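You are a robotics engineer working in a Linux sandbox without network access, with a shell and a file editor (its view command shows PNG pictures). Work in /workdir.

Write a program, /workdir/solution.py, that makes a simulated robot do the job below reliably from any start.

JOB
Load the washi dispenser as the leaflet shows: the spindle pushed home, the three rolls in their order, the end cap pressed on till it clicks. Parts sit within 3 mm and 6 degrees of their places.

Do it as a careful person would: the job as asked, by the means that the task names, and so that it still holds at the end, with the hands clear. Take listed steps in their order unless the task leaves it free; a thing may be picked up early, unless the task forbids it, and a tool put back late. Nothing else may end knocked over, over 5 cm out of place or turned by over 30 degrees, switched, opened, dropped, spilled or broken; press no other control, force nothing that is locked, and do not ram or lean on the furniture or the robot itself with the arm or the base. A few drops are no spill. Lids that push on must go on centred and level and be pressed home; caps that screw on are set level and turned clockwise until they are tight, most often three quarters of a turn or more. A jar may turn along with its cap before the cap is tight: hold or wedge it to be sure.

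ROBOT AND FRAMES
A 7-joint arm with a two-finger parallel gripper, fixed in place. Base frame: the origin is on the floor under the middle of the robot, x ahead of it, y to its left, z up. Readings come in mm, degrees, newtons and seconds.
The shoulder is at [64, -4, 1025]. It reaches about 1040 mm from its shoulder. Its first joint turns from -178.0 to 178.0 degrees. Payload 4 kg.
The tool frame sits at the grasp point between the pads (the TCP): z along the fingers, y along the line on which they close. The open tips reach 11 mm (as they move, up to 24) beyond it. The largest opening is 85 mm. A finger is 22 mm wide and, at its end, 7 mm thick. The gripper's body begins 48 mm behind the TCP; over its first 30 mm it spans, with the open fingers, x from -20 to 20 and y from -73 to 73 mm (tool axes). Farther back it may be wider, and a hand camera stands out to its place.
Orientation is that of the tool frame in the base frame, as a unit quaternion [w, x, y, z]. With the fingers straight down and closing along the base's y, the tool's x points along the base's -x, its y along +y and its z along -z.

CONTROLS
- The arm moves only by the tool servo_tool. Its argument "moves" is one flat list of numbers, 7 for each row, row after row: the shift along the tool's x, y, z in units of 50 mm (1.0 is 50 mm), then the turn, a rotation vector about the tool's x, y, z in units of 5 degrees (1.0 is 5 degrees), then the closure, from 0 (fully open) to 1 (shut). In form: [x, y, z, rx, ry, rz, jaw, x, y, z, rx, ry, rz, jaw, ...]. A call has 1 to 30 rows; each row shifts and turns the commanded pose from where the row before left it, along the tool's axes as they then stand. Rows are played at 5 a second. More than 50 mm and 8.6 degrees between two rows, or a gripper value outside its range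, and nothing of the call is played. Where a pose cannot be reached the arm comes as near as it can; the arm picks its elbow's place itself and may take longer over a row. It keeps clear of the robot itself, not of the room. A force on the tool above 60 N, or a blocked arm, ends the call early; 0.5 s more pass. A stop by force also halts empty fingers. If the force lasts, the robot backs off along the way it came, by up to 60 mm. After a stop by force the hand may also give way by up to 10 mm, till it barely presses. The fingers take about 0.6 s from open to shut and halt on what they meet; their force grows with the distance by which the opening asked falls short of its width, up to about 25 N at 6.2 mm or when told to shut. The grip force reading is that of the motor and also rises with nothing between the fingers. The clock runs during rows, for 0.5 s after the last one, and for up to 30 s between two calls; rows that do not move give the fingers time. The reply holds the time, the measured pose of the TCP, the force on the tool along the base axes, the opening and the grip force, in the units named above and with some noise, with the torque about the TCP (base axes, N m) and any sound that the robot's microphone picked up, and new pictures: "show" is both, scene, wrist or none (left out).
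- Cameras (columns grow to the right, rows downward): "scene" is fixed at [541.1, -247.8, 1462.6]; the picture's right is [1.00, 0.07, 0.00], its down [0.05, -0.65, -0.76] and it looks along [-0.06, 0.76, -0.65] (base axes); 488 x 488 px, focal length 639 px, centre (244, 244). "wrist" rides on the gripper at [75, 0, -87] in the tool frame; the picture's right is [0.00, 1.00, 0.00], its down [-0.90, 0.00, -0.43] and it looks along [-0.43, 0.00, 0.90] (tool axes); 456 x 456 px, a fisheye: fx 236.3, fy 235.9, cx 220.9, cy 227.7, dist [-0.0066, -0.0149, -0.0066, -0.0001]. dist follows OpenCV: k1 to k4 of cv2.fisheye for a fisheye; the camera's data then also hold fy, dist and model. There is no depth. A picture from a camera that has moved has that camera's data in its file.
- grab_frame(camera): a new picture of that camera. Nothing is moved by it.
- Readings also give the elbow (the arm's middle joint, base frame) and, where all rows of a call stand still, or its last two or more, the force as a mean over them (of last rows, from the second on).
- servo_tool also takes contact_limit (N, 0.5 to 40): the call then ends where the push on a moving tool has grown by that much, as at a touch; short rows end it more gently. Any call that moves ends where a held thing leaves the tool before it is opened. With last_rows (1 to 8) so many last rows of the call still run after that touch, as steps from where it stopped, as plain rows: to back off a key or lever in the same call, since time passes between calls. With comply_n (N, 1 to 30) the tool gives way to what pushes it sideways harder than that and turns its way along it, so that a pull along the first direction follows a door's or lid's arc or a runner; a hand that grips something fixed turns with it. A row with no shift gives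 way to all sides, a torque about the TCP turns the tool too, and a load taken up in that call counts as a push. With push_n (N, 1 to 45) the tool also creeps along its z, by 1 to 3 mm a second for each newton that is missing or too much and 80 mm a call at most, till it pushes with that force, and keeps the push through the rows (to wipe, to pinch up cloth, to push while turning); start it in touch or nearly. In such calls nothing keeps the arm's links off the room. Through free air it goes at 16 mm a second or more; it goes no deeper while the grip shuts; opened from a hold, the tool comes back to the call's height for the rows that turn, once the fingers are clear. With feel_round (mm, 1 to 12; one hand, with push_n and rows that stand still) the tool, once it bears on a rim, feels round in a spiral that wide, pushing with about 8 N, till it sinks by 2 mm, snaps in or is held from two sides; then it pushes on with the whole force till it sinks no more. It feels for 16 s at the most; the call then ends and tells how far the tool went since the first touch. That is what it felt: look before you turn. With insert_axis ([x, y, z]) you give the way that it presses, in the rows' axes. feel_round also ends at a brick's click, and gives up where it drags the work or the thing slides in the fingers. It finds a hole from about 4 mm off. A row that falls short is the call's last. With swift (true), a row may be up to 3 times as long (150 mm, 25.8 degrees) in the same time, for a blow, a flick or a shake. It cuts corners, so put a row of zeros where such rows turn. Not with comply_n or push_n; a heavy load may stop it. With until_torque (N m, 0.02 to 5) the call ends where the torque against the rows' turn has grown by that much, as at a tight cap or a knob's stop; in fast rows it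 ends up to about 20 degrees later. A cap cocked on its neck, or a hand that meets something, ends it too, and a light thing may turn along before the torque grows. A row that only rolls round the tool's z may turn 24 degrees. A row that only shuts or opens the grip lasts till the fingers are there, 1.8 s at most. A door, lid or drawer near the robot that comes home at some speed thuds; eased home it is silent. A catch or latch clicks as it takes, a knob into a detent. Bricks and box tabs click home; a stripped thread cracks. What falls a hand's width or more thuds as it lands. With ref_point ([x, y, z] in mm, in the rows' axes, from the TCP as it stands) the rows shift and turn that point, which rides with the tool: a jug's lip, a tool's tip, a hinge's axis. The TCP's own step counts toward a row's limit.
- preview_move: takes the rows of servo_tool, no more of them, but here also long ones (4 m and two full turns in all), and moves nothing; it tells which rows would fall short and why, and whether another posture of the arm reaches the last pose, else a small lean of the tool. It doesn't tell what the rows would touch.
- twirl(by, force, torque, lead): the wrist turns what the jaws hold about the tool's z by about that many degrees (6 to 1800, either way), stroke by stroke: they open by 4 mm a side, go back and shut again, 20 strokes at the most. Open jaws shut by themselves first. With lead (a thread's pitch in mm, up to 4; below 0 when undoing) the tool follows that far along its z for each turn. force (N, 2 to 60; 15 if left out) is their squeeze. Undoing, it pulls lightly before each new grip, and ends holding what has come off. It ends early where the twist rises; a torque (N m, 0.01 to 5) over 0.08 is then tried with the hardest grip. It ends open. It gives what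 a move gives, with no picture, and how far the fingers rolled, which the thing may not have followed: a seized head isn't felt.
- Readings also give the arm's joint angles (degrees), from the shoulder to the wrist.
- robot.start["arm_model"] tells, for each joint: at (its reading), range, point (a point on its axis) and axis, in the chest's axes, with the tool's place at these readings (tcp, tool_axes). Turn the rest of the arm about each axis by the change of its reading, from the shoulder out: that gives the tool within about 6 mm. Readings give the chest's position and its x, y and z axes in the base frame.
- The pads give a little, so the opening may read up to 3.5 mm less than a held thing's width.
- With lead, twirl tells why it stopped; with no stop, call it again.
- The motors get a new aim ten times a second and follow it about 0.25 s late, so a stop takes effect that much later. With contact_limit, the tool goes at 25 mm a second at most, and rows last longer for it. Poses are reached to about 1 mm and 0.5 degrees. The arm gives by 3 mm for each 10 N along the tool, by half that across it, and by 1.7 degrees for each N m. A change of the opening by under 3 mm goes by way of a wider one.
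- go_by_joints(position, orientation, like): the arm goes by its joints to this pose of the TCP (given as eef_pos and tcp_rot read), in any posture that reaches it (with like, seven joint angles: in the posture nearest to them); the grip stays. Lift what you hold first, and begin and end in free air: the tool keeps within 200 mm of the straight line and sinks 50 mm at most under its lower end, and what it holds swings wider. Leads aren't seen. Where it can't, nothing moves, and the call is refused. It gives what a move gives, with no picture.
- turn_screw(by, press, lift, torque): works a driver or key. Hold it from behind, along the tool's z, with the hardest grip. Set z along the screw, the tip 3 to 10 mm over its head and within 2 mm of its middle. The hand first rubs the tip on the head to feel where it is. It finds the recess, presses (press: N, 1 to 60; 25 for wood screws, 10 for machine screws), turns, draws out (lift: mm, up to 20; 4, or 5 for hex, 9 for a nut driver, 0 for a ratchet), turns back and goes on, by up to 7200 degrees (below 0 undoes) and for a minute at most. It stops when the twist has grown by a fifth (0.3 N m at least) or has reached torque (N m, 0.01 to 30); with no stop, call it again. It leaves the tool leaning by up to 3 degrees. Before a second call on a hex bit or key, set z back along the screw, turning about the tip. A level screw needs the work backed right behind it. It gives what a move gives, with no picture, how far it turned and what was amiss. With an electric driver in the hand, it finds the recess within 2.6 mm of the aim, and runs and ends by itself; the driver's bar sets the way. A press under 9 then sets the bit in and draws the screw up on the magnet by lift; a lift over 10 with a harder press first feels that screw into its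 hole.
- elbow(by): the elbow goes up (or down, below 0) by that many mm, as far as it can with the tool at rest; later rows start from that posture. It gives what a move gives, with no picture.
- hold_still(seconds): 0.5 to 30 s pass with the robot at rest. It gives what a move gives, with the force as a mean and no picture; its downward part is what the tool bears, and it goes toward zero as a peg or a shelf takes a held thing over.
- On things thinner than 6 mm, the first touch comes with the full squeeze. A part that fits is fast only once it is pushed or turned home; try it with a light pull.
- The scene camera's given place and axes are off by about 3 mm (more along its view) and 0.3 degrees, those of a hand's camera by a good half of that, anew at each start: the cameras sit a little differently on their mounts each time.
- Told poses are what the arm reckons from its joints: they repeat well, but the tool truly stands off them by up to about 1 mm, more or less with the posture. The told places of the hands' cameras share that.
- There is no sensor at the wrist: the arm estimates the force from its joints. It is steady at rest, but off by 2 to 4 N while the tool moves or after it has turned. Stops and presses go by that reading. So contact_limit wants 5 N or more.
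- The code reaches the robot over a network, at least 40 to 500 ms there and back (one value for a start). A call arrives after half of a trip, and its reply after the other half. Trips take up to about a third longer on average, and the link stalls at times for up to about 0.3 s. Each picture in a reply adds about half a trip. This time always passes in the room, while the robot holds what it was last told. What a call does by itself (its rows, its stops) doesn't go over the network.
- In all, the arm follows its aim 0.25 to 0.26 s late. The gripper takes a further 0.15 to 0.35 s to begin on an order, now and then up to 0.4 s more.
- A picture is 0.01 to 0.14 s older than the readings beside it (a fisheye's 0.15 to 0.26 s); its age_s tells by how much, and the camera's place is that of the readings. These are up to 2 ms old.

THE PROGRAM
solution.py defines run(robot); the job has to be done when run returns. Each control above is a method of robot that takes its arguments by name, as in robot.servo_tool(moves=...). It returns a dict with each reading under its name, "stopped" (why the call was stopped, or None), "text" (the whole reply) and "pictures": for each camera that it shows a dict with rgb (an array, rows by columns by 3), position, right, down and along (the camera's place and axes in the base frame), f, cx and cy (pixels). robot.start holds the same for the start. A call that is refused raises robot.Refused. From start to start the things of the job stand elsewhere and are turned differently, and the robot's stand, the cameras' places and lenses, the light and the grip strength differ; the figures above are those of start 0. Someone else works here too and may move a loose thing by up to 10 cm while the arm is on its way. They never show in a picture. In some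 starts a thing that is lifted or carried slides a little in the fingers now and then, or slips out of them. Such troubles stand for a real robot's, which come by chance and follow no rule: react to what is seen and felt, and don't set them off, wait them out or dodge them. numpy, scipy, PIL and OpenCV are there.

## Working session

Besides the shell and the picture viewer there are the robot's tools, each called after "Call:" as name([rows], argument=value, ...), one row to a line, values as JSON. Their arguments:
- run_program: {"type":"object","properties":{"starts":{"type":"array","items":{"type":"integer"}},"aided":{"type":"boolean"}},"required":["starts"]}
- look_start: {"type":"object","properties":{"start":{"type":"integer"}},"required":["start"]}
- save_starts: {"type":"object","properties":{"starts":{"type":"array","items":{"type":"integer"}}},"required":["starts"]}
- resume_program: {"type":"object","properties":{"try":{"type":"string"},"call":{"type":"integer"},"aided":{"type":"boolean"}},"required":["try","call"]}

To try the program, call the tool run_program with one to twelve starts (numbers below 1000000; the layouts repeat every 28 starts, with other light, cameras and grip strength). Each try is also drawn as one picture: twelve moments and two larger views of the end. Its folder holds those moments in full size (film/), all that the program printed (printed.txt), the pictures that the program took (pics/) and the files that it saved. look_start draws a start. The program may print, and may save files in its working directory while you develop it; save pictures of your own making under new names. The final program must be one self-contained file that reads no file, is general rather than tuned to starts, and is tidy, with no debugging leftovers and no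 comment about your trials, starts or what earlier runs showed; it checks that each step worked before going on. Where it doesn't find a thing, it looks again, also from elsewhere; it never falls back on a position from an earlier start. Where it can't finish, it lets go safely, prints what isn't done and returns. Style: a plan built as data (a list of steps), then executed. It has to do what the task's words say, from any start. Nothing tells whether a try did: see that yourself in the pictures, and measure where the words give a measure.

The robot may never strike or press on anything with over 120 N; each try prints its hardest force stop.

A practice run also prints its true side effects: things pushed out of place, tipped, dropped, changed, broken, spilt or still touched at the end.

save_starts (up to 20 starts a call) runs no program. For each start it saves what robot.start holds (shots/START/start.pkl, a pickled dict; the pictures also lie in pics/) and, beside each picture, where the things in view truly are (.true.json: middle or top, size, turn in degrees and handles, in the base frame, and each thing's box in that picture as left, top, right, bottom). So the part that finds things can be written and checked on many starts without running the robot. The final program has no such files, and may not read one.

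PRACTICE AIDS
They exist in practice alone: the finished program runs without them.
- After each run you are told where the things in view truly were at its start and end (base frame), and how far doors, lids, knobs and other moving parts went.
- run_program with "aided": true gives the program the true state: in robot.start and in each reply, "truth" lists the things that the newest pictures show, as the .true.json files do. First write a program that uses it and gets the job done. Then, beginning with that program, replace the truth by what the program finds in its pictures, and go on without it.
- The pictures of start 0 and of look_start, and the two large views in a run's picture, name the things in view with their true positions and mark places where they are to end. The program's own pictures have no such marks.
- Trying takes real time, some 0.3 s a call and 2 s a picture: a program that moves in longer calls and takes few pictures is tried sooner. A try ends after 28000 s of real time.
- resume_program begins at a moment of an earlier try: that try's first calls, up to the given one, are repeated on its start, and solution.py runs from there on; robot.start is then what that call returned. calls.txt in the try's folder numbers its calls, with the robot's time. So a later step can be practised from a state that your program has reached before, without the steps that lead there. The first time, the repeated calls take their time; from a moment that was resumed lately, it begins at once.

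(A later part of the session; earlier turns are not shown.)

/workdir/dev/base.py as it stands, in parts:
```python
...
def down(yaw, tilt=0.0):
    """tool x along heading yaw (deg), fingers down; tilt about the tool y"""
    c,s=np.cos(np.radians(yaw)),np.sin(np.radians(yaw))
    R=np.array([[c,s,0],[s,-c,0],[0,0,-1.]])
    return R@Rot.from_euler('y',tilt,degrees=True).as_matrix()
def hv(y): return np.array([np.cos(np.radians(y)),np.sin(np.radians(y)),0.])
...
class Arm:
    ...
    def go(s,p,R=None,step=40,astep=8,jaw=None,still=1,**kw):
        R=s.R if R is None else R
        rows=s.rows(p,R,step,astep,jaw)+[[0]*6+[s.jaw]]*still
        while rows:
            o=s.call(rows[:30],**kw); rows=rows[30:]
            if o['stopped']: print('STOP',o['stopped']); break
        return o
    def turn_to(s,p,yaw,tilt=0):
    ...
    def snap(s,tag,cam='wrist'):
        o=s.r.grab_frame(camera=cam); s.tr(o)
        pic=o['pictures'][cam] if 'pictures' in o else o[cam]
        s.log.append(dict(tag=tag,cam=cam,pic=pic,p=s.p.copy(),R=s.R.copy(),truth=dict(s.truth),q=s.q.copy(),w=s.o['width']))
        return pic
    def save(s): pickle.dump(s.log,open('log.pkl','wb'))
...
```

Call:
run_program(starts=[2], aided=true)

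```text
start 2: the program ran to its end; ended at 113 s after 61 calls; force stops 0; side effects: none; picture: runs/003_start2/film.png
truly, at the start (base frame, mm): washi dispenser middle [460.0, 337.0, 780.0], turned -23.0 degrees; wooden spindle middle [781.0, 50.0, 760.0], turned 62.0 degrees; pink washi roll middle [717.0, 195.0, 767.0], turned -151.0 degrees; green washi roll middle [628.0, 102.0, 767.0], turned 40.0 degrees; purple washi roll middle [593.0, 144.0, 767.0], turned 40.0 degrees; end cap middle [741.0, 146.0, 767.0], turned 28.0 degrees; roll rest middle [611.0, 124.0, 745.0], turned -50.0 degrees; roll rest middle [729.0, 171.0, 745.0], turned -61.0 degrees; spindle rest middle [787.0, 48.0, 745.0], turned -27.0 degrees; leaflet middle [704.0, 421.0, 883.0], turned -42.0 degrees
truly, at the end (base frame, mm): washi dispenser middle [460.0, 337.0, 780.0], turned -23.0 degrees; wooden spindle middle [781.0, 50.0, 760.0], turned 62.0 degrees; pink washi roll middle [717.0, 195.0, 767.0], turned -151.0 degrees; green washi roll middle [628.0, 102.0, 767.0], turned 40.0 degrees; purple washi roll middle [593.0, 144.0, 767.0], turned 40.0 degrees; end cap middle [741.0, 146.0, 767.0], turned 28.0 degrees; roll rest middle [611.0, 124.0, 745.0], turned -50.0 degrees; roll rest middle [729.0, 171.0, 745.0], turned -61.0 degrees; spindle rest middle [787.0, 48.0, 745.0], turned -27.0 degrees; leaflet middle [704.0, 421.0, 883.0], turned -42.0 degrees; purple bead middle [363.0, 425.0, 757.0], turned -45.0 degrees; knurled end knob middle [402.0, 465.0, 758.0], turned -135.0 degrees
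<class 'list'> [{'name': 'washi dispenser', 'centre': [460.0, 337.0, 780.0], 'size': [110.0, 105.0, 80.0], 'yaw': -23.0, 'tilt': 0, 'foot_top_z': [740.0, 820.0]}, {'name': 'wooden spindle', 'centre': [781.0, 50.0, 760.0], 'size': [24.0, 24.0, 76.0], 'yaw': 62.0, 'tilt': 90, 'foot_top_z': [747.0, 773.0]}, {'name': 'pink washi roll', 'centre': [717.0, 195.0, 767.0], 'size': [38.0, 38.0, 15.0], 'yaw': -151.0, 'tilt': 90, 'foot_top_z': [747.0, 787.0]}, {'name': 'green washi roll', 'centre': [628.0, 102.0, 767.0], 
time_s: 1.4
eef_pos: [542.5, 77.5, 1011.9]
tcp_rot: [0.001, -0.175, 0.985, 0.001]
force: [0.2, 1.1, 0.0]
wrist_torque: [-0.34, 0.0, 0.21]
width: 85.2
finger_force: 0.0
joint angles: [-22.8, 37.6, -58.9, 77.6, 31.7, 82.0, 165.3]
elbow: [289.1, -106.1, 1360.8]
joints allow a turn about the tool's z of: [360.0, -30.0]
chest position: [0.1, -0.0, 1024.9]
chest axes: [[1.0, 0.0, 0.0], [0.0, 1.0, 0.0], [0.0, 0.0, 1.0]]
[-1.9  1.9 -5.  -0.1  3.2  1.4 17.6]
dict_keys(['stopped', 'text', 'time_s', 'eef_pos', 'tcp_rot', 'force', 'wrist_torque', 'width', 'finger_force', 'joint angles', 'elbow', "joints allow a turn about the tool's z of", 'chest position', 'chest axes', 'truth', 'pictures'])
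[460.1 337.1 860.6] [ 28.4  41.  -19.6  85.5  15.2  56.1  15.2]
[460.1 337.4 860.3] [ 17.2  46.4 -41.   84.7  32.6  61.2  91.7]
[460.2 336.5 860.5] [  54.8   40.5   24.9   86.9  -18.9   56.7 -137.8]
[458.9 336.5 859. ] [ 41.8  39.2   2.9  86.2  -2.2  54.8 -61.3]
[782.8  50.6 820.8] [ 10.6  81.6 100.2  12.7 -98.  100.3 154.2]
[780.4  50.1 819.8] [  12.5   85.1  121.6   19.3 -118.8  104.1  -18.5]
[781.   50.3 819.4] [  12.5   85.6  124.5   19.6 -121.6  104.4  -18.7]
[740.6 145.5 820.4] [  25.8   90.   128.5   36.1 -122.7  111.2  121.9]
[741.5 146.9 820.7] [  27.5   84.7  108.2   34.3 -102.   104.7 -145.6]
[740.7 145.3 819.6] [  27.3   85.6  110.7   35.1 -104.9  105.7  -55.7]
[627.9 102.1 820.4] [ 43.5  75.3  88.4  76.3 -74.9  92.  163.1]
[627.5 101.7 820.3] [  43.7   77.    91.4   77.4  -78.1   94.1 -105.5]
[628.3 100.9 819.1] [ 42.8  72.4  83.3  76.2 -71.1  88.3 -18.1]
```

```bash
cd /workdir; ls runs/003_start2 runs/003_start2/*/ ; cat runs/003_start2/calls.txt | head -8; cat > dev/mont.py <<'EOF'
import sys,pickle,numpy as np,cv2
def mont(ims,cols,path,scale=1):
    ims=[cv2.resize(i,None,fx=scale,fy=scale,interpolation=cv2.INTER_CUBIC) if scale!=1 else i for i in ims]
    h=max(i.shape[0] for i in ims);w=max(i.shape[1] for i in ims)
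    rows=-(-len(ims)//cols);W=np.zeros((rows*h,cols*w,3),np.uint8)
    for k,i in enumerate(ims): W[k//cols*h:k//cols*h+i.shape[0],k%cols*w:k%cols*w+i.shape[1]]=i
    cv2.imwrite(path,W[...,::-1])
EOF
python3 -c "
import sys;sys.path.insert(0,'dev')
from mont import *
import glob
L=pickle.load(open(glob.glob('runs/003_start2/**/log.pkl',recursive=True)[0],'rb'))
mont([l['pic']['rgb'][60:400,50:400] for l in L[:4]],2,'v/a.png',2)
mont([l['pic']['rgb'][140:340,120:320] for l in L[4:]],3,'v/b.png',2.4)
"
```

```text
runs/003_start2:
calls.txt
film
film.png
log.pkl
pics
printed.txt
solution.py

runs/003_start2/film/:
00_0s.png
01_12s.png
02_19s.png
03_30s.png
04_42s.png
05_56s.png
06_62s.png
07_77s.png
08_83s.png
09_96s.png
10_104s.png
11_113s.png

runs/003_start2/pics/:
000_scene.json
000_scene.png
000_wrist.json
000_wrist.png
006_wrist.json
006_wrist.png
011_wrist.json
011_wrist.png
018_wrist.json
018_wrist.png
023_wrist.json
023_wrist.png
029_wrist.json
029_wrist.png
035_wrist.json
035_wrist.png
040_wrist.json
040_wrist.png
046_wrist.json
046_wrist.png
053_wrist.json
053_wrist.png
058_wrist.json
058_wrist.png
064_wrist.json
064_wrist.png
071_wrist.json
071_wrist.png
076_wrist.json
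076_wrist.png
1 1.4 s servo_tool
2 3.9 s servo_tool
3 6.6 s servo_tool
4 7.6 s servo_tool
5 7.8 s grab_frame
6 9.0 s servo_tool
7 12.2 s servo_tool
8 13.3 s servo_tool
```

View /workdir/v/a.png

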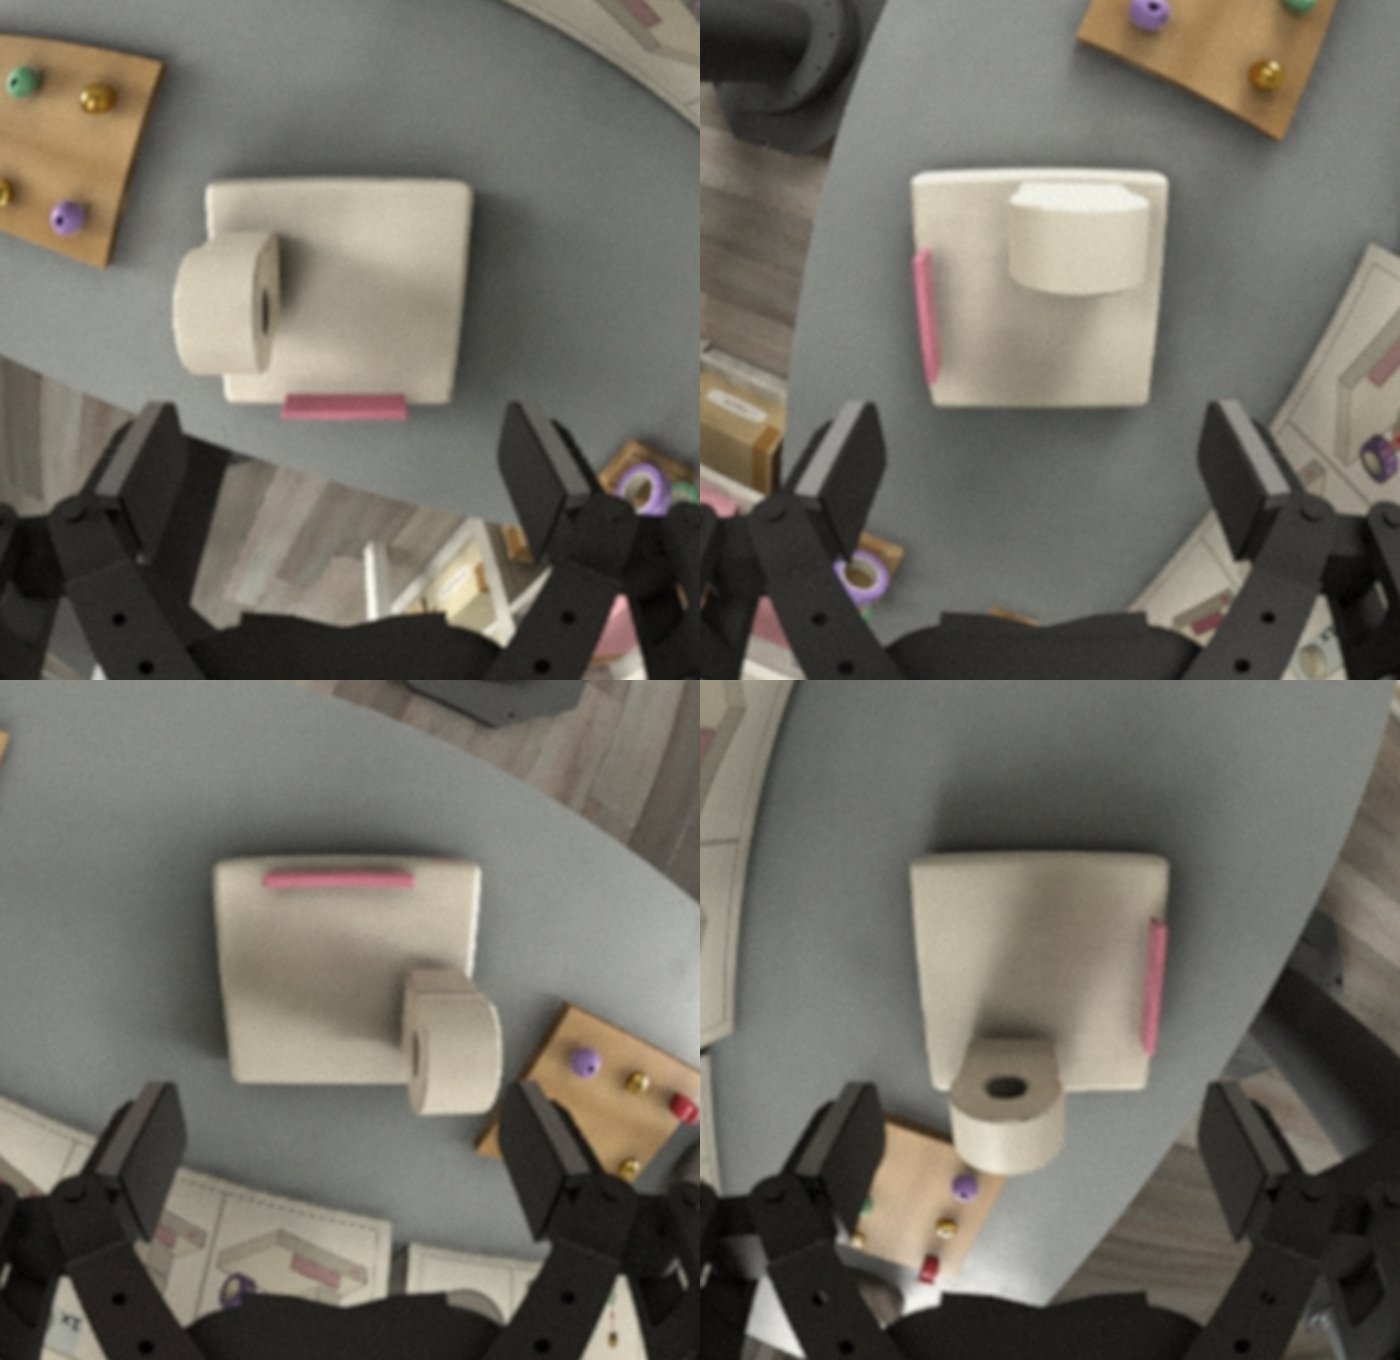

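View /workdir/v/b.png

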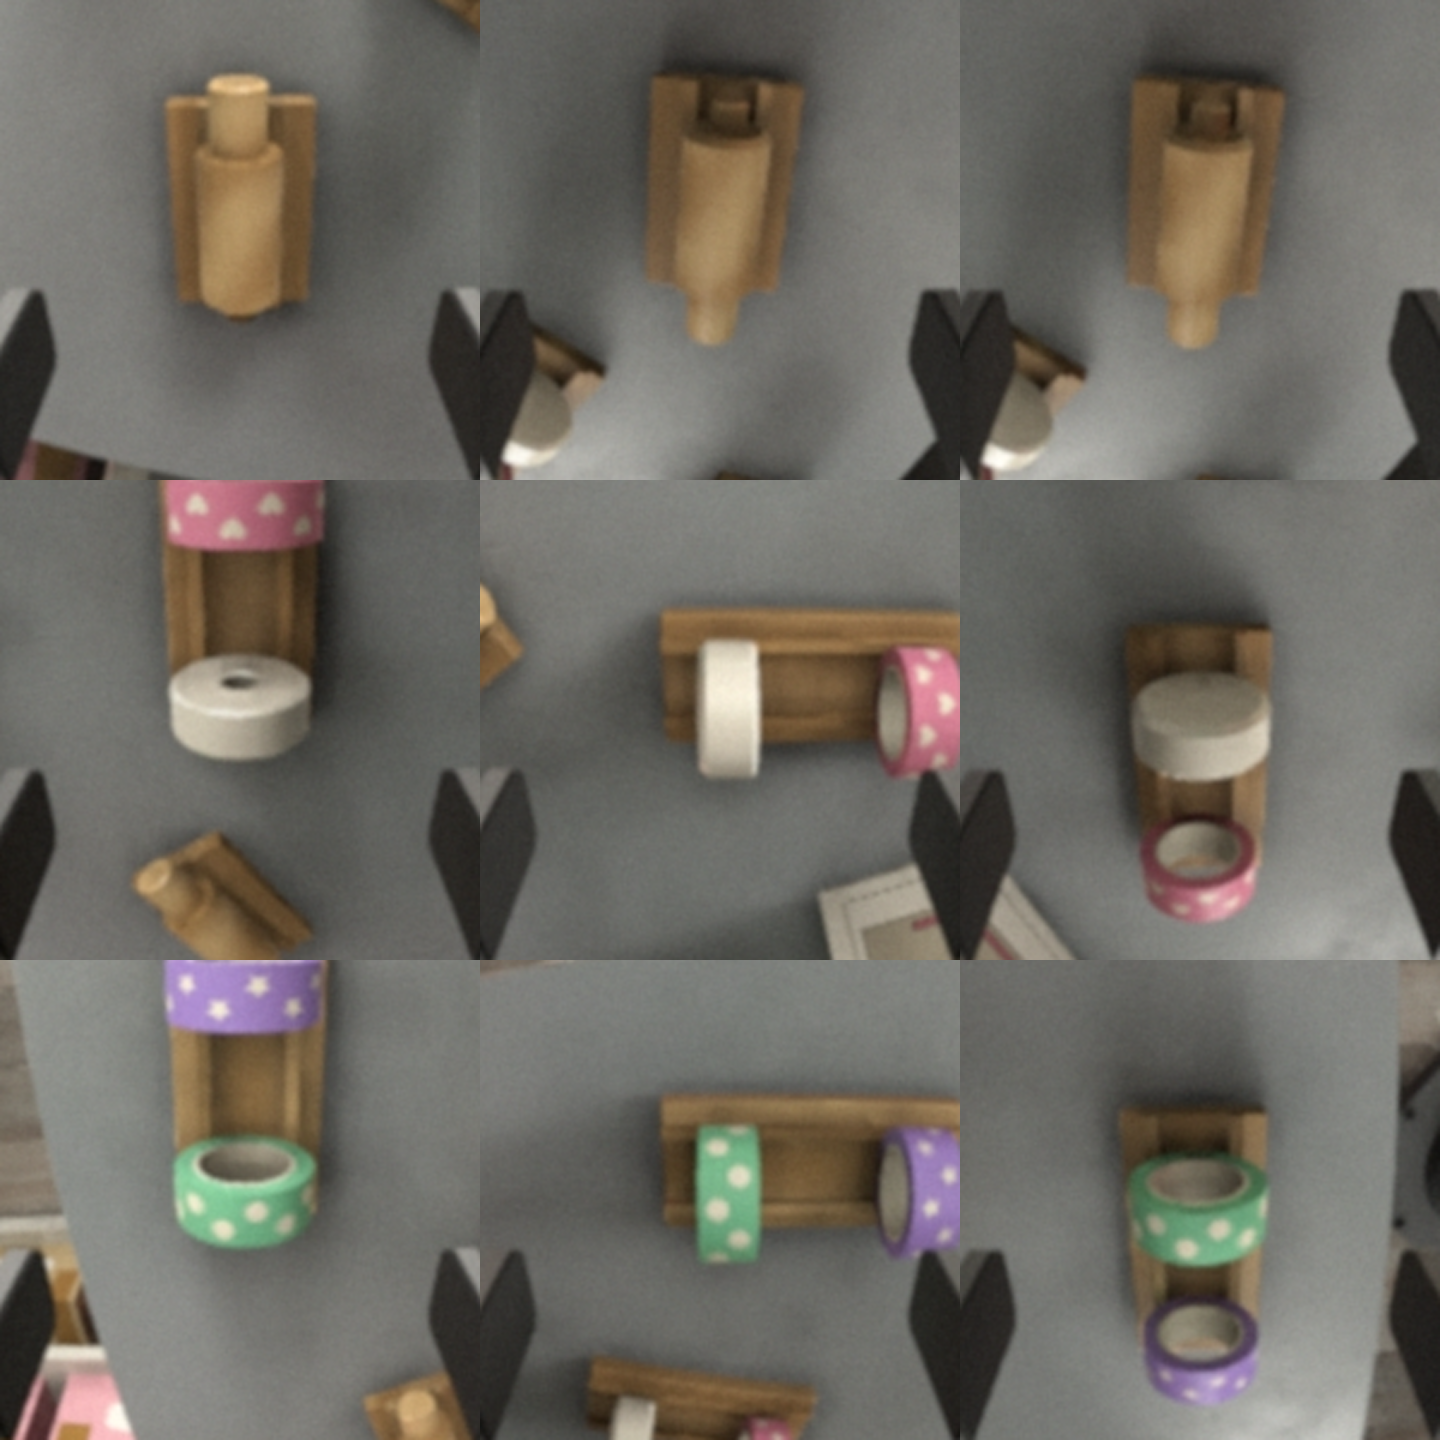

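```bash
cd /workdir; cat > dev/e2.py <<'EOF'
def run(robot):
    A=Arm(robot)
    d=A.truth['washi dispenser']; c=np.array(d['centre']); u=hv(d['yaw']); v=hv(d['yaw']+90)
    def view(tag,pt,yaw,tilt,dist):
        R=down(yaw,tilt)
        cam=np.array([75,0,-87.]); al=np.array([-.43,0,.9])
        p=pt-R@(cam+al*dist)
        A.turn_to(p+Z*70,yaw); A.go(p+Z*70,R); A.go(p,R,still=2); print(tag,A.p,A.q); A.snap(tag); A.go(p+Z*70,down(yaw))
    t=c-u*30+v*15; t[2]=795
    for yaw,tilt,dist in [(0,0,135),(0,-20,135),(0,-35,150),(45,-20,140),(90,-20,140),(90,15,150),(-90,-20,140),(-90,15,150),(180,-20,140),(180,15,150)]:
        view('disp',t,d['yaw']+yaw,tilt,dist)
    d=A.truth['wooden spindle']; c=np.array(d['centre'])
    for yaw,tilt,dist in [(0,0,125),(90,0,125),(180,0,125),(270,0,125),(90,-25,125)]:
        view('sp',c,d['yaw']+yaw,tilt,dist)
    d=A.truth['end cap']; c=np.array(d['centre'])
    for yaw,tilt,dist in [(90,0,135),(90,-15,135),(180,0,135),(270,0,135)]:
        view('cap',c,d['yaw']+yaw,tilt,dist)
    d=A.truth['green washi roll']; c=np.array(d['centre'])
    for yaw,tilt,dist in [(90,0,135),(180,0,135),(270,-20,135)]:
        view('green',c,d['yaw']+yaw,tilt,dist)
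    A.save()
EOF
cat dev/base.py dev/e2.py > solution.py
```

```text
(no output)
```

Call:
run_program(starts=[15], aided=true)

```text
start 15: the program ran to its end; ended at 196 s after 117 calls; force stops 0; side effects: none; picture: runs/004_start15/film.png
truly, at the start (base frame, mm): washi dispenser middle [435.0, 496.0, 780.0], turned -168.0 degrees; wooden spindle middle [647.0, 161.0, 760.0], turned 34.0 degrees; pink washi roll middle [586.0, 418.0, 767.0], turned -144.0 degrees; green washi roll middle [534.0, 305.0, 767.0], turned 21.0 degrees; purple washi roll middle [515.0, 357.0, 767.0], turned 21.0 degrees; end cap middle [616.0, 373.0, 767.0], turned 35.0 degrees; purple bead middle [292.0, 566.0, 757.0], turned -45.0 degrees; gold spacer middle [260.0, 599.0, 754.0], turned -45.0 degrees; knurled end knob middle [332.0, 606.0, 758.0], turned -135.0 degrees; bead board middle [279.0, 619.0, 748.0], turned -45.0 degrees; heart bead middle [227.0, 631.0, 760.0], turned -45.0 degrees; roll rest middle [526.0, 331.0, 745.0], turned -69.0 degrees; green bead middle [299.0, 639.0, 757.0], turned -45.0 degrees; gold spacer middle [267.0, 671.0, 754.0], turned -45.0 degrees; roll rest middle [601.0, 395.0, 745.0], turned -54.0 degrees; leaflet middle [650.0, 529.0, 883.0], turned -42.0 degrees
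truly, at the end (base frame, mm): washi dispenser middle [435.0, 496.0, 780.0], turned -168.0 degrees; wooden spindle middle [647.0, 161.0, 760.0], turned 34.0 degrees; pink washi roll middle [586.0, 418.0, 767.0], turned -144.0 degrees; green washi roll middle [534.0, 305.0, 767.0], turned 21.0 degrees; purple washi roll middle [515.0, 357.0, 767.0], turned 21.0 degrees; end cap middle [616.0, 373.0, 767.0], turned 35.0 degrees; roll rest middle [526.0, 331.0, 745.0], turned -69.0 degrees; roll rest middle [601.0, 395.0, 745.0], turned -54.0 degrees; spindle rest middle [651.0, 156.0, 745.0], turned -56.0 degrees; leaflet middle [650.0, 529.0, 883.0], turned -42.0 degrees; purple bead middle [292.0, 566.0, 757.0], turned -45.0 degrees; knurled end knob middle [332.0, 606.0, 758.0], turned -135.0 degrees; bead board middle [279.0, 619.0, 748.0], turned -45.0 degrees
disp [484.3 490.8 828.3] [ 47.4  57.4  -4.   53.9   3.5  68.3 141.5]
disp [472.  489.1 832.8] [ 60.1  47.    6.7  79.9  13.9  39.7 126.3]
disp [449.  483.8 840.2] [ 78.9  44.9  23.8  95.9  29.1  22.2 101.9]
disp [468.3 487.4 836.1] [  76.4   52.    51.    88.   -62.5   48.1 -126.7]
disp [466.8 488.5 836.4] [ 60.1  52.2  36.1  76.4 -55.   61.  -86.3]
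disp [462.2 509.5 839. ] [  66.6   71.5   48.5   29.8  -32.5   96.1 -122.3]
disp [467.1 486.7 836.9] [60.5 69.7 16.9 28.8 -0.6 95.9 49.4]
disp [472.2 465.  838.2] [ 44.3  48.    4.7  74.6 -21.2  52.   72.8]
disp [466.3 487.  836.2] [ 47.1  74.7  18.   17.  -27.7 106.3 -31.4]
disp [445.9 482.7 838.8] [ 72.2  47.9  28.9  80.1 -15.4  45.3 -32. ]
sp [629.  149.6 785.4] [18.3 52.5  6.9 74.  -6.5 53.7 23.8]
sp [659.  142.5 785.7] [  7.2  56.9 -13.3  65.4  13.1  59.1 102.7]
sp [664.3 173.2 785.2] [  33.9   62.6   43.    63.1  -40.7   68.4 -138.8]
sp [634.5 178.2 785.9] [ 28.9  55.6  24.4  70.4 -23.5  58.9 -57.5]
sp [652.1 153.2 792.5] [26.6 53.7 -0.1 76.  32.4 51.6 76.8]
cap [626.  359.5 802. ] [ 26.7  63.9 -16.2  46.5  14.9  71.   86. ]
cap [620.2 366.8 804.6] [36.9 63.9 -8.8 46.7 23.7 72.7 76.5]
cap [630.1 382.5 801. ] [  41.7   66.9   26.9   40.7  -25.2   76.3 -169.2]
cap [606.2 386.4 801.3] [ 40.2  62.8  14.4  47.8 -13.5  70.7 -84. ]
green [540.5 289.  802.1] [ 19.1  50.6 -22.   79.3  21.1  54.3  64.8]
green [549.8 310.4 801.1] [ 12.2  57.9 -41.9  74.   39.5  62.6 142.6]
green [532.6 308.9 805.2] [ 26.8  48.5   8.3  83.  -33.4  53.5 -69.3]
```

```bash
cd /workdir; python3 -c "
import sys;sys.path.insert(0,'dev')
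from mont import *
L=pickle.load(open('runs/004_start15/log.pkl','rb'))
mont([l['pic']['rgb'][110:350,100:340] for l in L[:9]],3,'v/a.png',2)
mont([l['pic']['rgb'][150:310,140:300] for l in L[10:]],4,'v/b.png',2.4)
"
```

```text
(no output)
```

View /workdir/v/a.png

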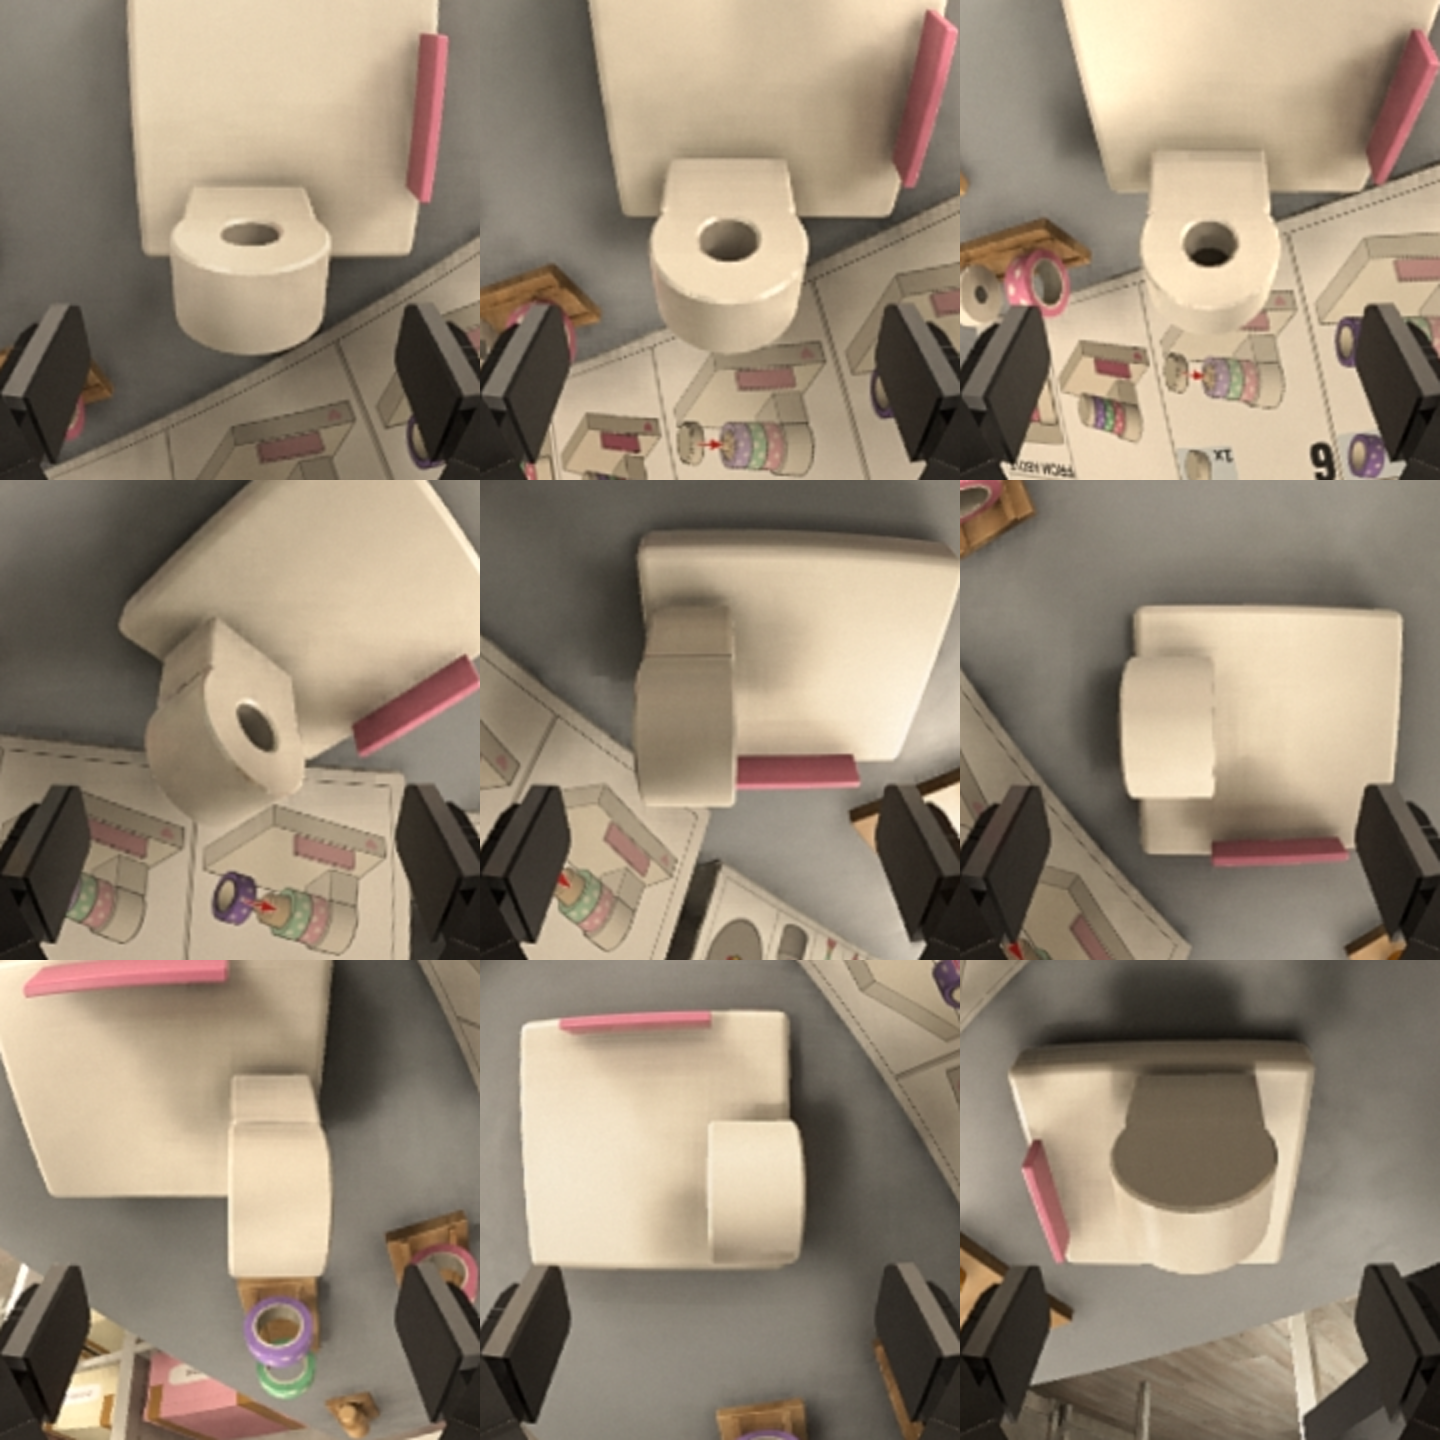

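View /workdir/v/b.png

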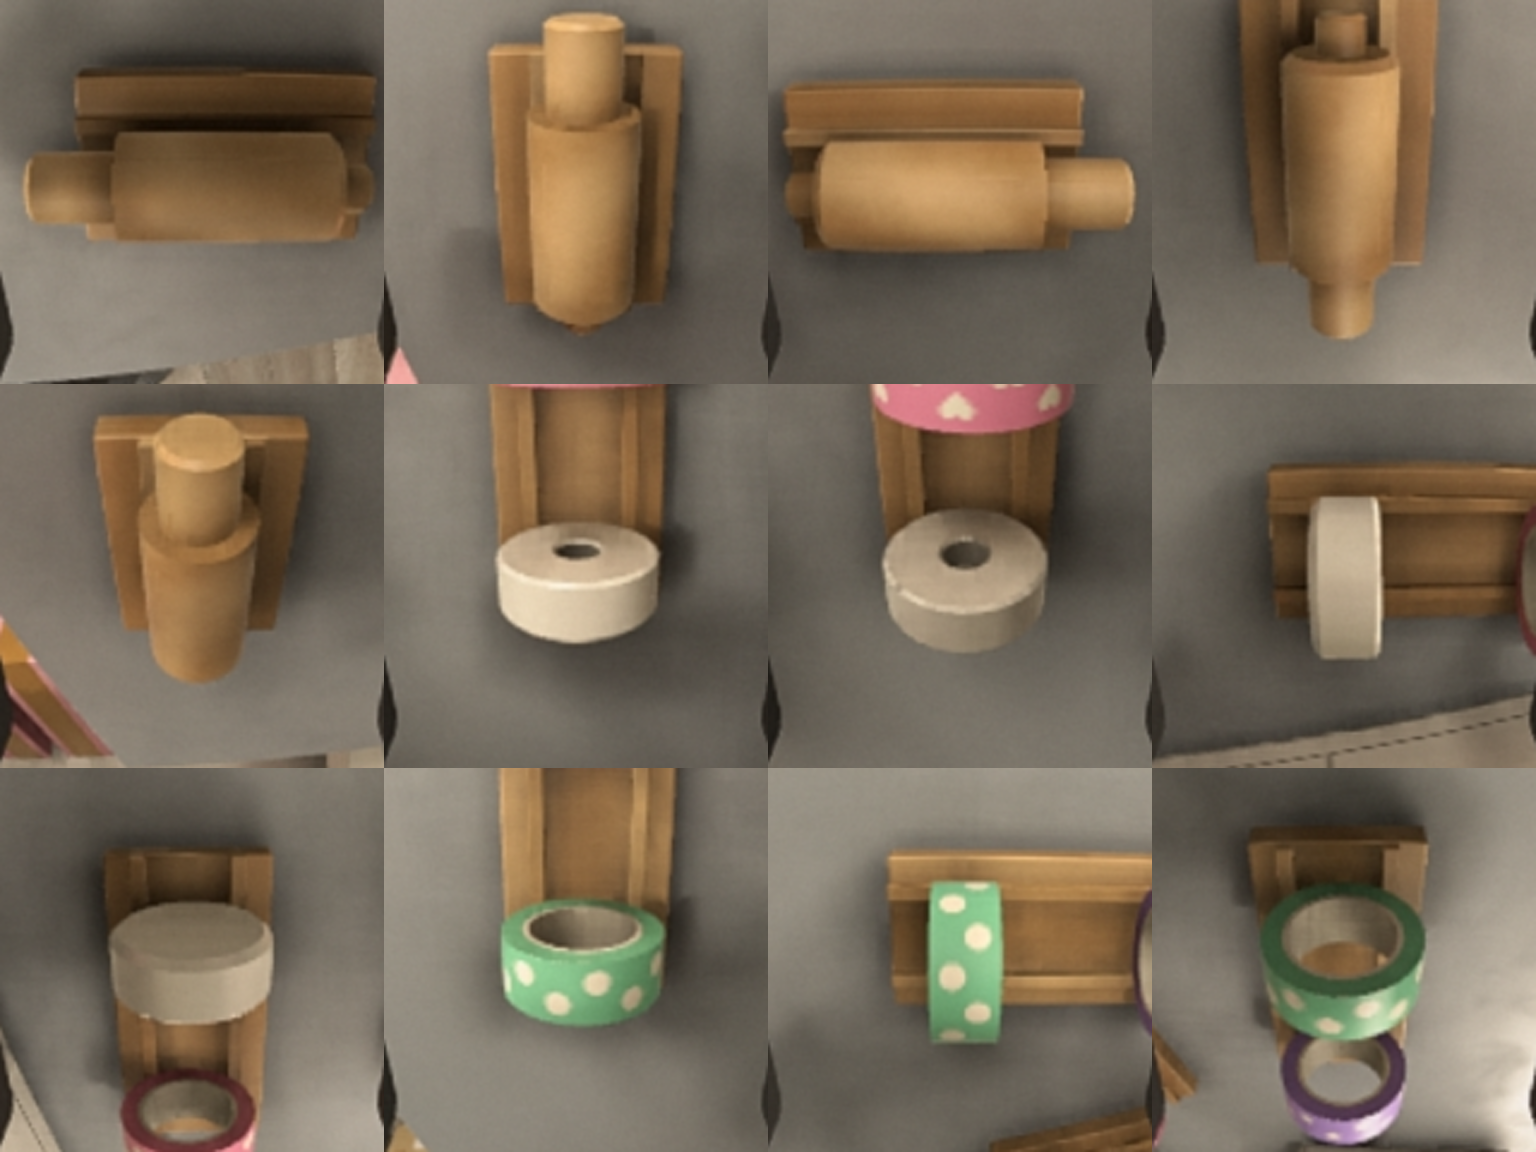

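```bash
cd /workdir; cat > dev/dimfit.py <<'EOF'
import numpy as np, cv2, pickle, sys
from scipy.spatial.transform import Rotation as Rot
from scipy.optimize import least_squares
from scipy.ndimage import map_coordinates, gaussian_filter1d
sys.path.insert(0,'/workdir/dev')
from mont import mont
np.set_printoptions(precision=2, suppress=True, linewidth=200)
def cam(pic,tw):
    A=np.array([pic['right'],pic['down'],pic['along']],float)
    u,_,vt=np.linalg.svd(A);A=u@vt
    return np.array(pic['position'])+tw[:3]@A, Rot.from_rotvec(np.radians(tw[3:6])).as_matrix()@A
def proj(pic,tw,P):
    c,A=cam(pic,tw); q=(P-c)@A.T
    r=np.hypot(q[:,0],q[:,1])+1e-9; th=np.arctan2(r,q[:,2]); k=pic['dist']
    d=th*(1+k[0]*th**2+k[1]*th**4+k[2]*th**6+k[3]*th**8)/r
    return np.c_[pic['cx']+pic['f']*q[:,0]*d,pic['cy']+pic['fy']*q[:,1]*d]
def circle(x,r,y=0,z=0,a0=0,a1=360,n=48):
    a=np.radians(a0+(a1-a0)*(np.arange(n)+.5)/n)
    return np.c_[np.full(n,x),y+r*np.cos(a),z+r*np.sin(a)],np.c_[0*a,-np.sin(a),np.cos(a)]
def line(a,b,n=12):
    a=np.array(a,float);b=np.array(b,float);t=np.linspace(.1,.9,n)[:,None]
    return a+(b-a)*t,np.tile((b-a)/np.linalg.norm(b-a),(n,1))
def sil(x0,x1,r,c,y=0,z=0,n=12):
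    d=np.hypot(c[1]-y,c[2]-z);a=np.arctan2(c[2]-z,c[1]-y);b=np.arccos(min(1,r/d))
    return [line([x0,y+r*np.cos(a+s*b),z+r*np.sin(a+s*b)],[x1,y+r*np.cos(a+s*b),z+r*np.sin(a+s*b)],n) for s in(1,-1)]
def boxe(lo,hi,n=12,bottom=True):
    E=[]
    for ax in range(3):
        o=[i for i in range(3) if i!=ax]
        for s0 in(lo,hi):
            for s1 in(lo,hi):
                a=np.zeros(3);a[o[0]]=s0[o[0]];a[o[1]]=s1[o[1]];b=a.copy();a[ax]=lo[ax];b[ax]=hi[ax]
                E.append(line(a,b,n if ax<2 else 4))
    return E
def inrod(P,x0,x1,r,y=0,z=0,e=.3): return (P[...,0]>x0+e)&(P[...,0]<x1-e)&(np.hypot(P[...,1]-y,P[...,2]-z)<r-e)
def inbox(P,lo,hi,e=.3): return ((P>np.array(lo)+e)&(P<np.array(hi)-e)).all(-1)
def disp(d,c):
    E=boxe([-d['L']/2,-d['W']/2,0],[d['L']/2,d['W']/2,d['H']],20)
    E+=boxe([d['bx0'],d['by0'],d['H']],[d['bx1'],d['by1'],d['bz']])
    y,z=d['y'],d['z']
    E+=[circle(d['x1'],d['r'],y,z,-25,205),circle(d['x0'],d['r'],y,z,-25,205),circle(d['x1'],d['h'],y,z)]+sil(d['x0'],d['x1'],d['r'],c,y,z)
    E+=boxe([d['x0'],y-d['w'],d['H']],[d['x1'],y+d['w'],z-13])
    ins=lambda P:inbox(P,[-d['L']/2,-d['W']/2,-9],[d['L']/2,d['W']/2,d['H']])|inbox(P,[d['bx0'],d['by0'],0],[d['bx1'],d['by1'],d['bz']])|inrod(P,d['x0'],d['x1'],d['r'],y,z)|inbox(P,[d['x0'],y-d['w'],0],[d['x1'],y+d['w'],z])
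    return E,ins
DISP=dict(L=110,W=105,H=16,bx0=-20,bx1=30,by0=-49,by1=-45,bz=32,y=15,z=58,x0=-50,x1=-24,r=22,h=8.5,w=18)
def spin(d,c):
    E=[circle(d['a'],d['rt']-.7),circle(0,d['r']),circle(d['b']-1.5,d['r']),circle(d['c'],d['rp']-.5,n=24)]+sil(d['a'],0,d['rt'],c)+sil(0,d['b'],d['r'],c,n=24)+sil(d['b'],d['c'],d['rp'],c,n=5)
    return E,lambda P:inrod(P,d['a'],0,d['rt'])|inrod(P,0,d['b']-1.5,d['r'])|inrod(P,0,d['c'],d['rp'])
SPIN=dict(a=-20,b=48,c=56,r=12,rt=8,rp=5)
def roll(d,c):
    w=d['w']/2
    E=[circle(s*w,r) for s in(1,-1) for r in (d['r'],d['h'])]+sil(-w,w,d['r'],c)
    return E,lambda P:inrod(P,-w,w,d['r'])&~inrod(P,-99,99,d['h'],e=-.3)
ROLL=dict(w=15,r=19,h=13)
def cap(d,c):
    w=d['w']/2
    E=[circle(-w,d['r']),circle(w-1,d['r']),circle(-w,d['h'],n=24)]+sil(-w,w,d['r'],c)
    return E,lambda P:inrod(P,-w,w-1,d['r'])
CAP=dict(w=15,r=19,h=5.5)
def world(pose,P): return P@Rot.from_euler('z',pose[3],degrees=True).as_matrix().T+pose[:3]
def local(pose,c): return (c-pose[:3])@Rot.from_euler('z',pose[3],degrees=True).as_matrix()
def edges(o,d,pose,pic,tw):
    c=local(pose,cam(pic,tw)[0]);E,ins=o(d,c)
    return np.vstack([e[0] for e in E]),np.vstack([e[1] for e in E]),ins,c
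def match(o,d,pose,pic,tw,rng):
    P,T,ins,c=edges(o,d,pose,pic,tw)
    v=c-P;v/=np.linalg.norm(v,axis=1)[:,None]
    vis=~ins(P[:,None]+v[:,None]*np.arange(1,90,1.)[None,:,None]).any(1)
    uv=proj(pic,tw,world(pose,P));t=proj(pic,tw,world(pose,P+T*.1))-uv;t/=np.linalg.norm(t,axis=1)[:,None]+1e-9;n=np.c_[-t[:,1],t[:,0]]
    s=np.arange(-rng-2,rng+2.01,.25)
    G=uv[:,None,None]+n[:,None,None]*s[None,:,None,None]+t[:,None,None]*np.array([-1,0,1])[None,None,:,None]
    im=(pic['rgb']/255.)**1.0*255
    pr=np.stack([map_coordinates(im[...,k],[G[...,1],G[...,0]],order=1).mean(2) for k in range(3)],-1)
    g=np.linalg.norm(gaussian_filter1d(pr,2.4,axis=1,order=1),axis=-1)*4
    pk=(g[:,1:-1]>=g[:,2:])&(g[:,1:-1]>g[:,:-2])&(abs(s[1:-1])<=rng)
    sc=np.where(pk,g[:,1:-1]*np.exp(-.5*(s[1:-1]/rng)**2*2),0);i=sc.argmax(1)+1;k=np.arange(len(i))
    a,b,cc=g[k,i-1],g[k,i],g[k,i+1];off=s[i]+.25*.5*(a-cc)/(a-2*b+cc-1e-9)
    ok=vis&(sc.max(1)>6)&(uv[:,1]<330)
    return ok,uv+n*off[:,None],n,vis,uv
def run(objs,tw):
    for rng in [7,5,4,3,2,2,1.5]:
        M=[[match(o['m'],o['d'],o['pose'],p,tw,rng) for p in o['pics']] for o in objs]
        x0=np.r_[tw,np.concatenate([np.r_[o['pose'],list(o['d'].values())] for o in objs])]
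        def un(x):
            i=6;out=[]
            for o in objs:
                n=len(o['d']);out.append((x[i:i+4],dict(zip(o['d'],x[i+4:i+4+n]))));i+=4+n
            return x[:6],out
        def res(x):
            t,U=un(x);r=[t[:3]/1,t[3:]/.15,(x-x0)*.3]
            for o,m,(pose,d) in zip(objs,M,U):
                for p,(ok,tg,n,_,_) in zip(o['pics'],m):
                    P=edges(o['m'],d,pose,p,t)[0][ok]
                    r.append(((proj(p,t,world(pose,P))-tg[ok])*n[ok]).sum(1))
            return np.concatenate(r)
        s=least_squares(res,x0,loss='cauchy',f_scale=rng/4,max_nfev=8)
        tw,U=un(s.x)
        for o,(pose,d) in zip(objs,U): o['pose']=pose;o['d']=d
        print(rng,tw,np.median(abs(s.fun)))
    for o in objs: print(o['pose'],{k:round(float(v),2) for k,v in o['d'].items()})
    return tw
def draw(o,p,tw,box,S=3):
    ok,tg,n,vis,uv=match(o['m'],o['d'],o['pose'],p,tw,1.5)
    im=cv2.resize(p['rgb'][box[1]:box[3],box[0]:box[2]],None,fx=S,fy=S,interpolation=cv2.INTER_CUBIC)
    for q,k in zip(uv[vis],ok[vis]): cv2.circle(im,tuple(np.round((q-box[:2]+.5)*S-.5).astype(int)),1,(0,255,0) if k else (255,0,0),-1)
    return im
if __name__=='__main__':
    L=pickle.load(open('runs/004_start15/log.pkl','rb'));T=L[-1]['truth'];g=lambda t:[l['pic'] for l in L if l['tag']==t]
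    hv=lambda y:np.array([np.cos(np.radians(y)),np.sin(np.radians(y)),0])
    objs=[dict(m=disp,d=DISP,pose=np.array([435,496,740,-168.]),pics=g('disp')),
      dict(m=spin,d=SPIN,pose=np.r_[np.array([647,161,760])-hv(-56)*18,-56],pics=g('sp')),
      dict(m=cap,d=CAP,pose=np.array([616,373,767,-55.]),pics=g('cap')),
      dict(m=roll,d=ROLL,pose=np.array([534,305,767,-69.]),pics=g('green'))]
    tw=np.zeros(6)
    if len(sys.argv)>1: tw=run(objs,tw)
    mont([draw(objs[0],p,tw,np.array([70,50,370,350]),2) for p in objs[0]['pics'][::2]+objs[0]['pics'][7:8]],3,'v/a.png')
    mont([draw(o,p,tw,np.array([140,150,300,310]),2) for o in objs[1:] for p in o['pics']],4,'v/b.png')
EOF
python3 dev/dimfit.py
```

```text
(no output)
```

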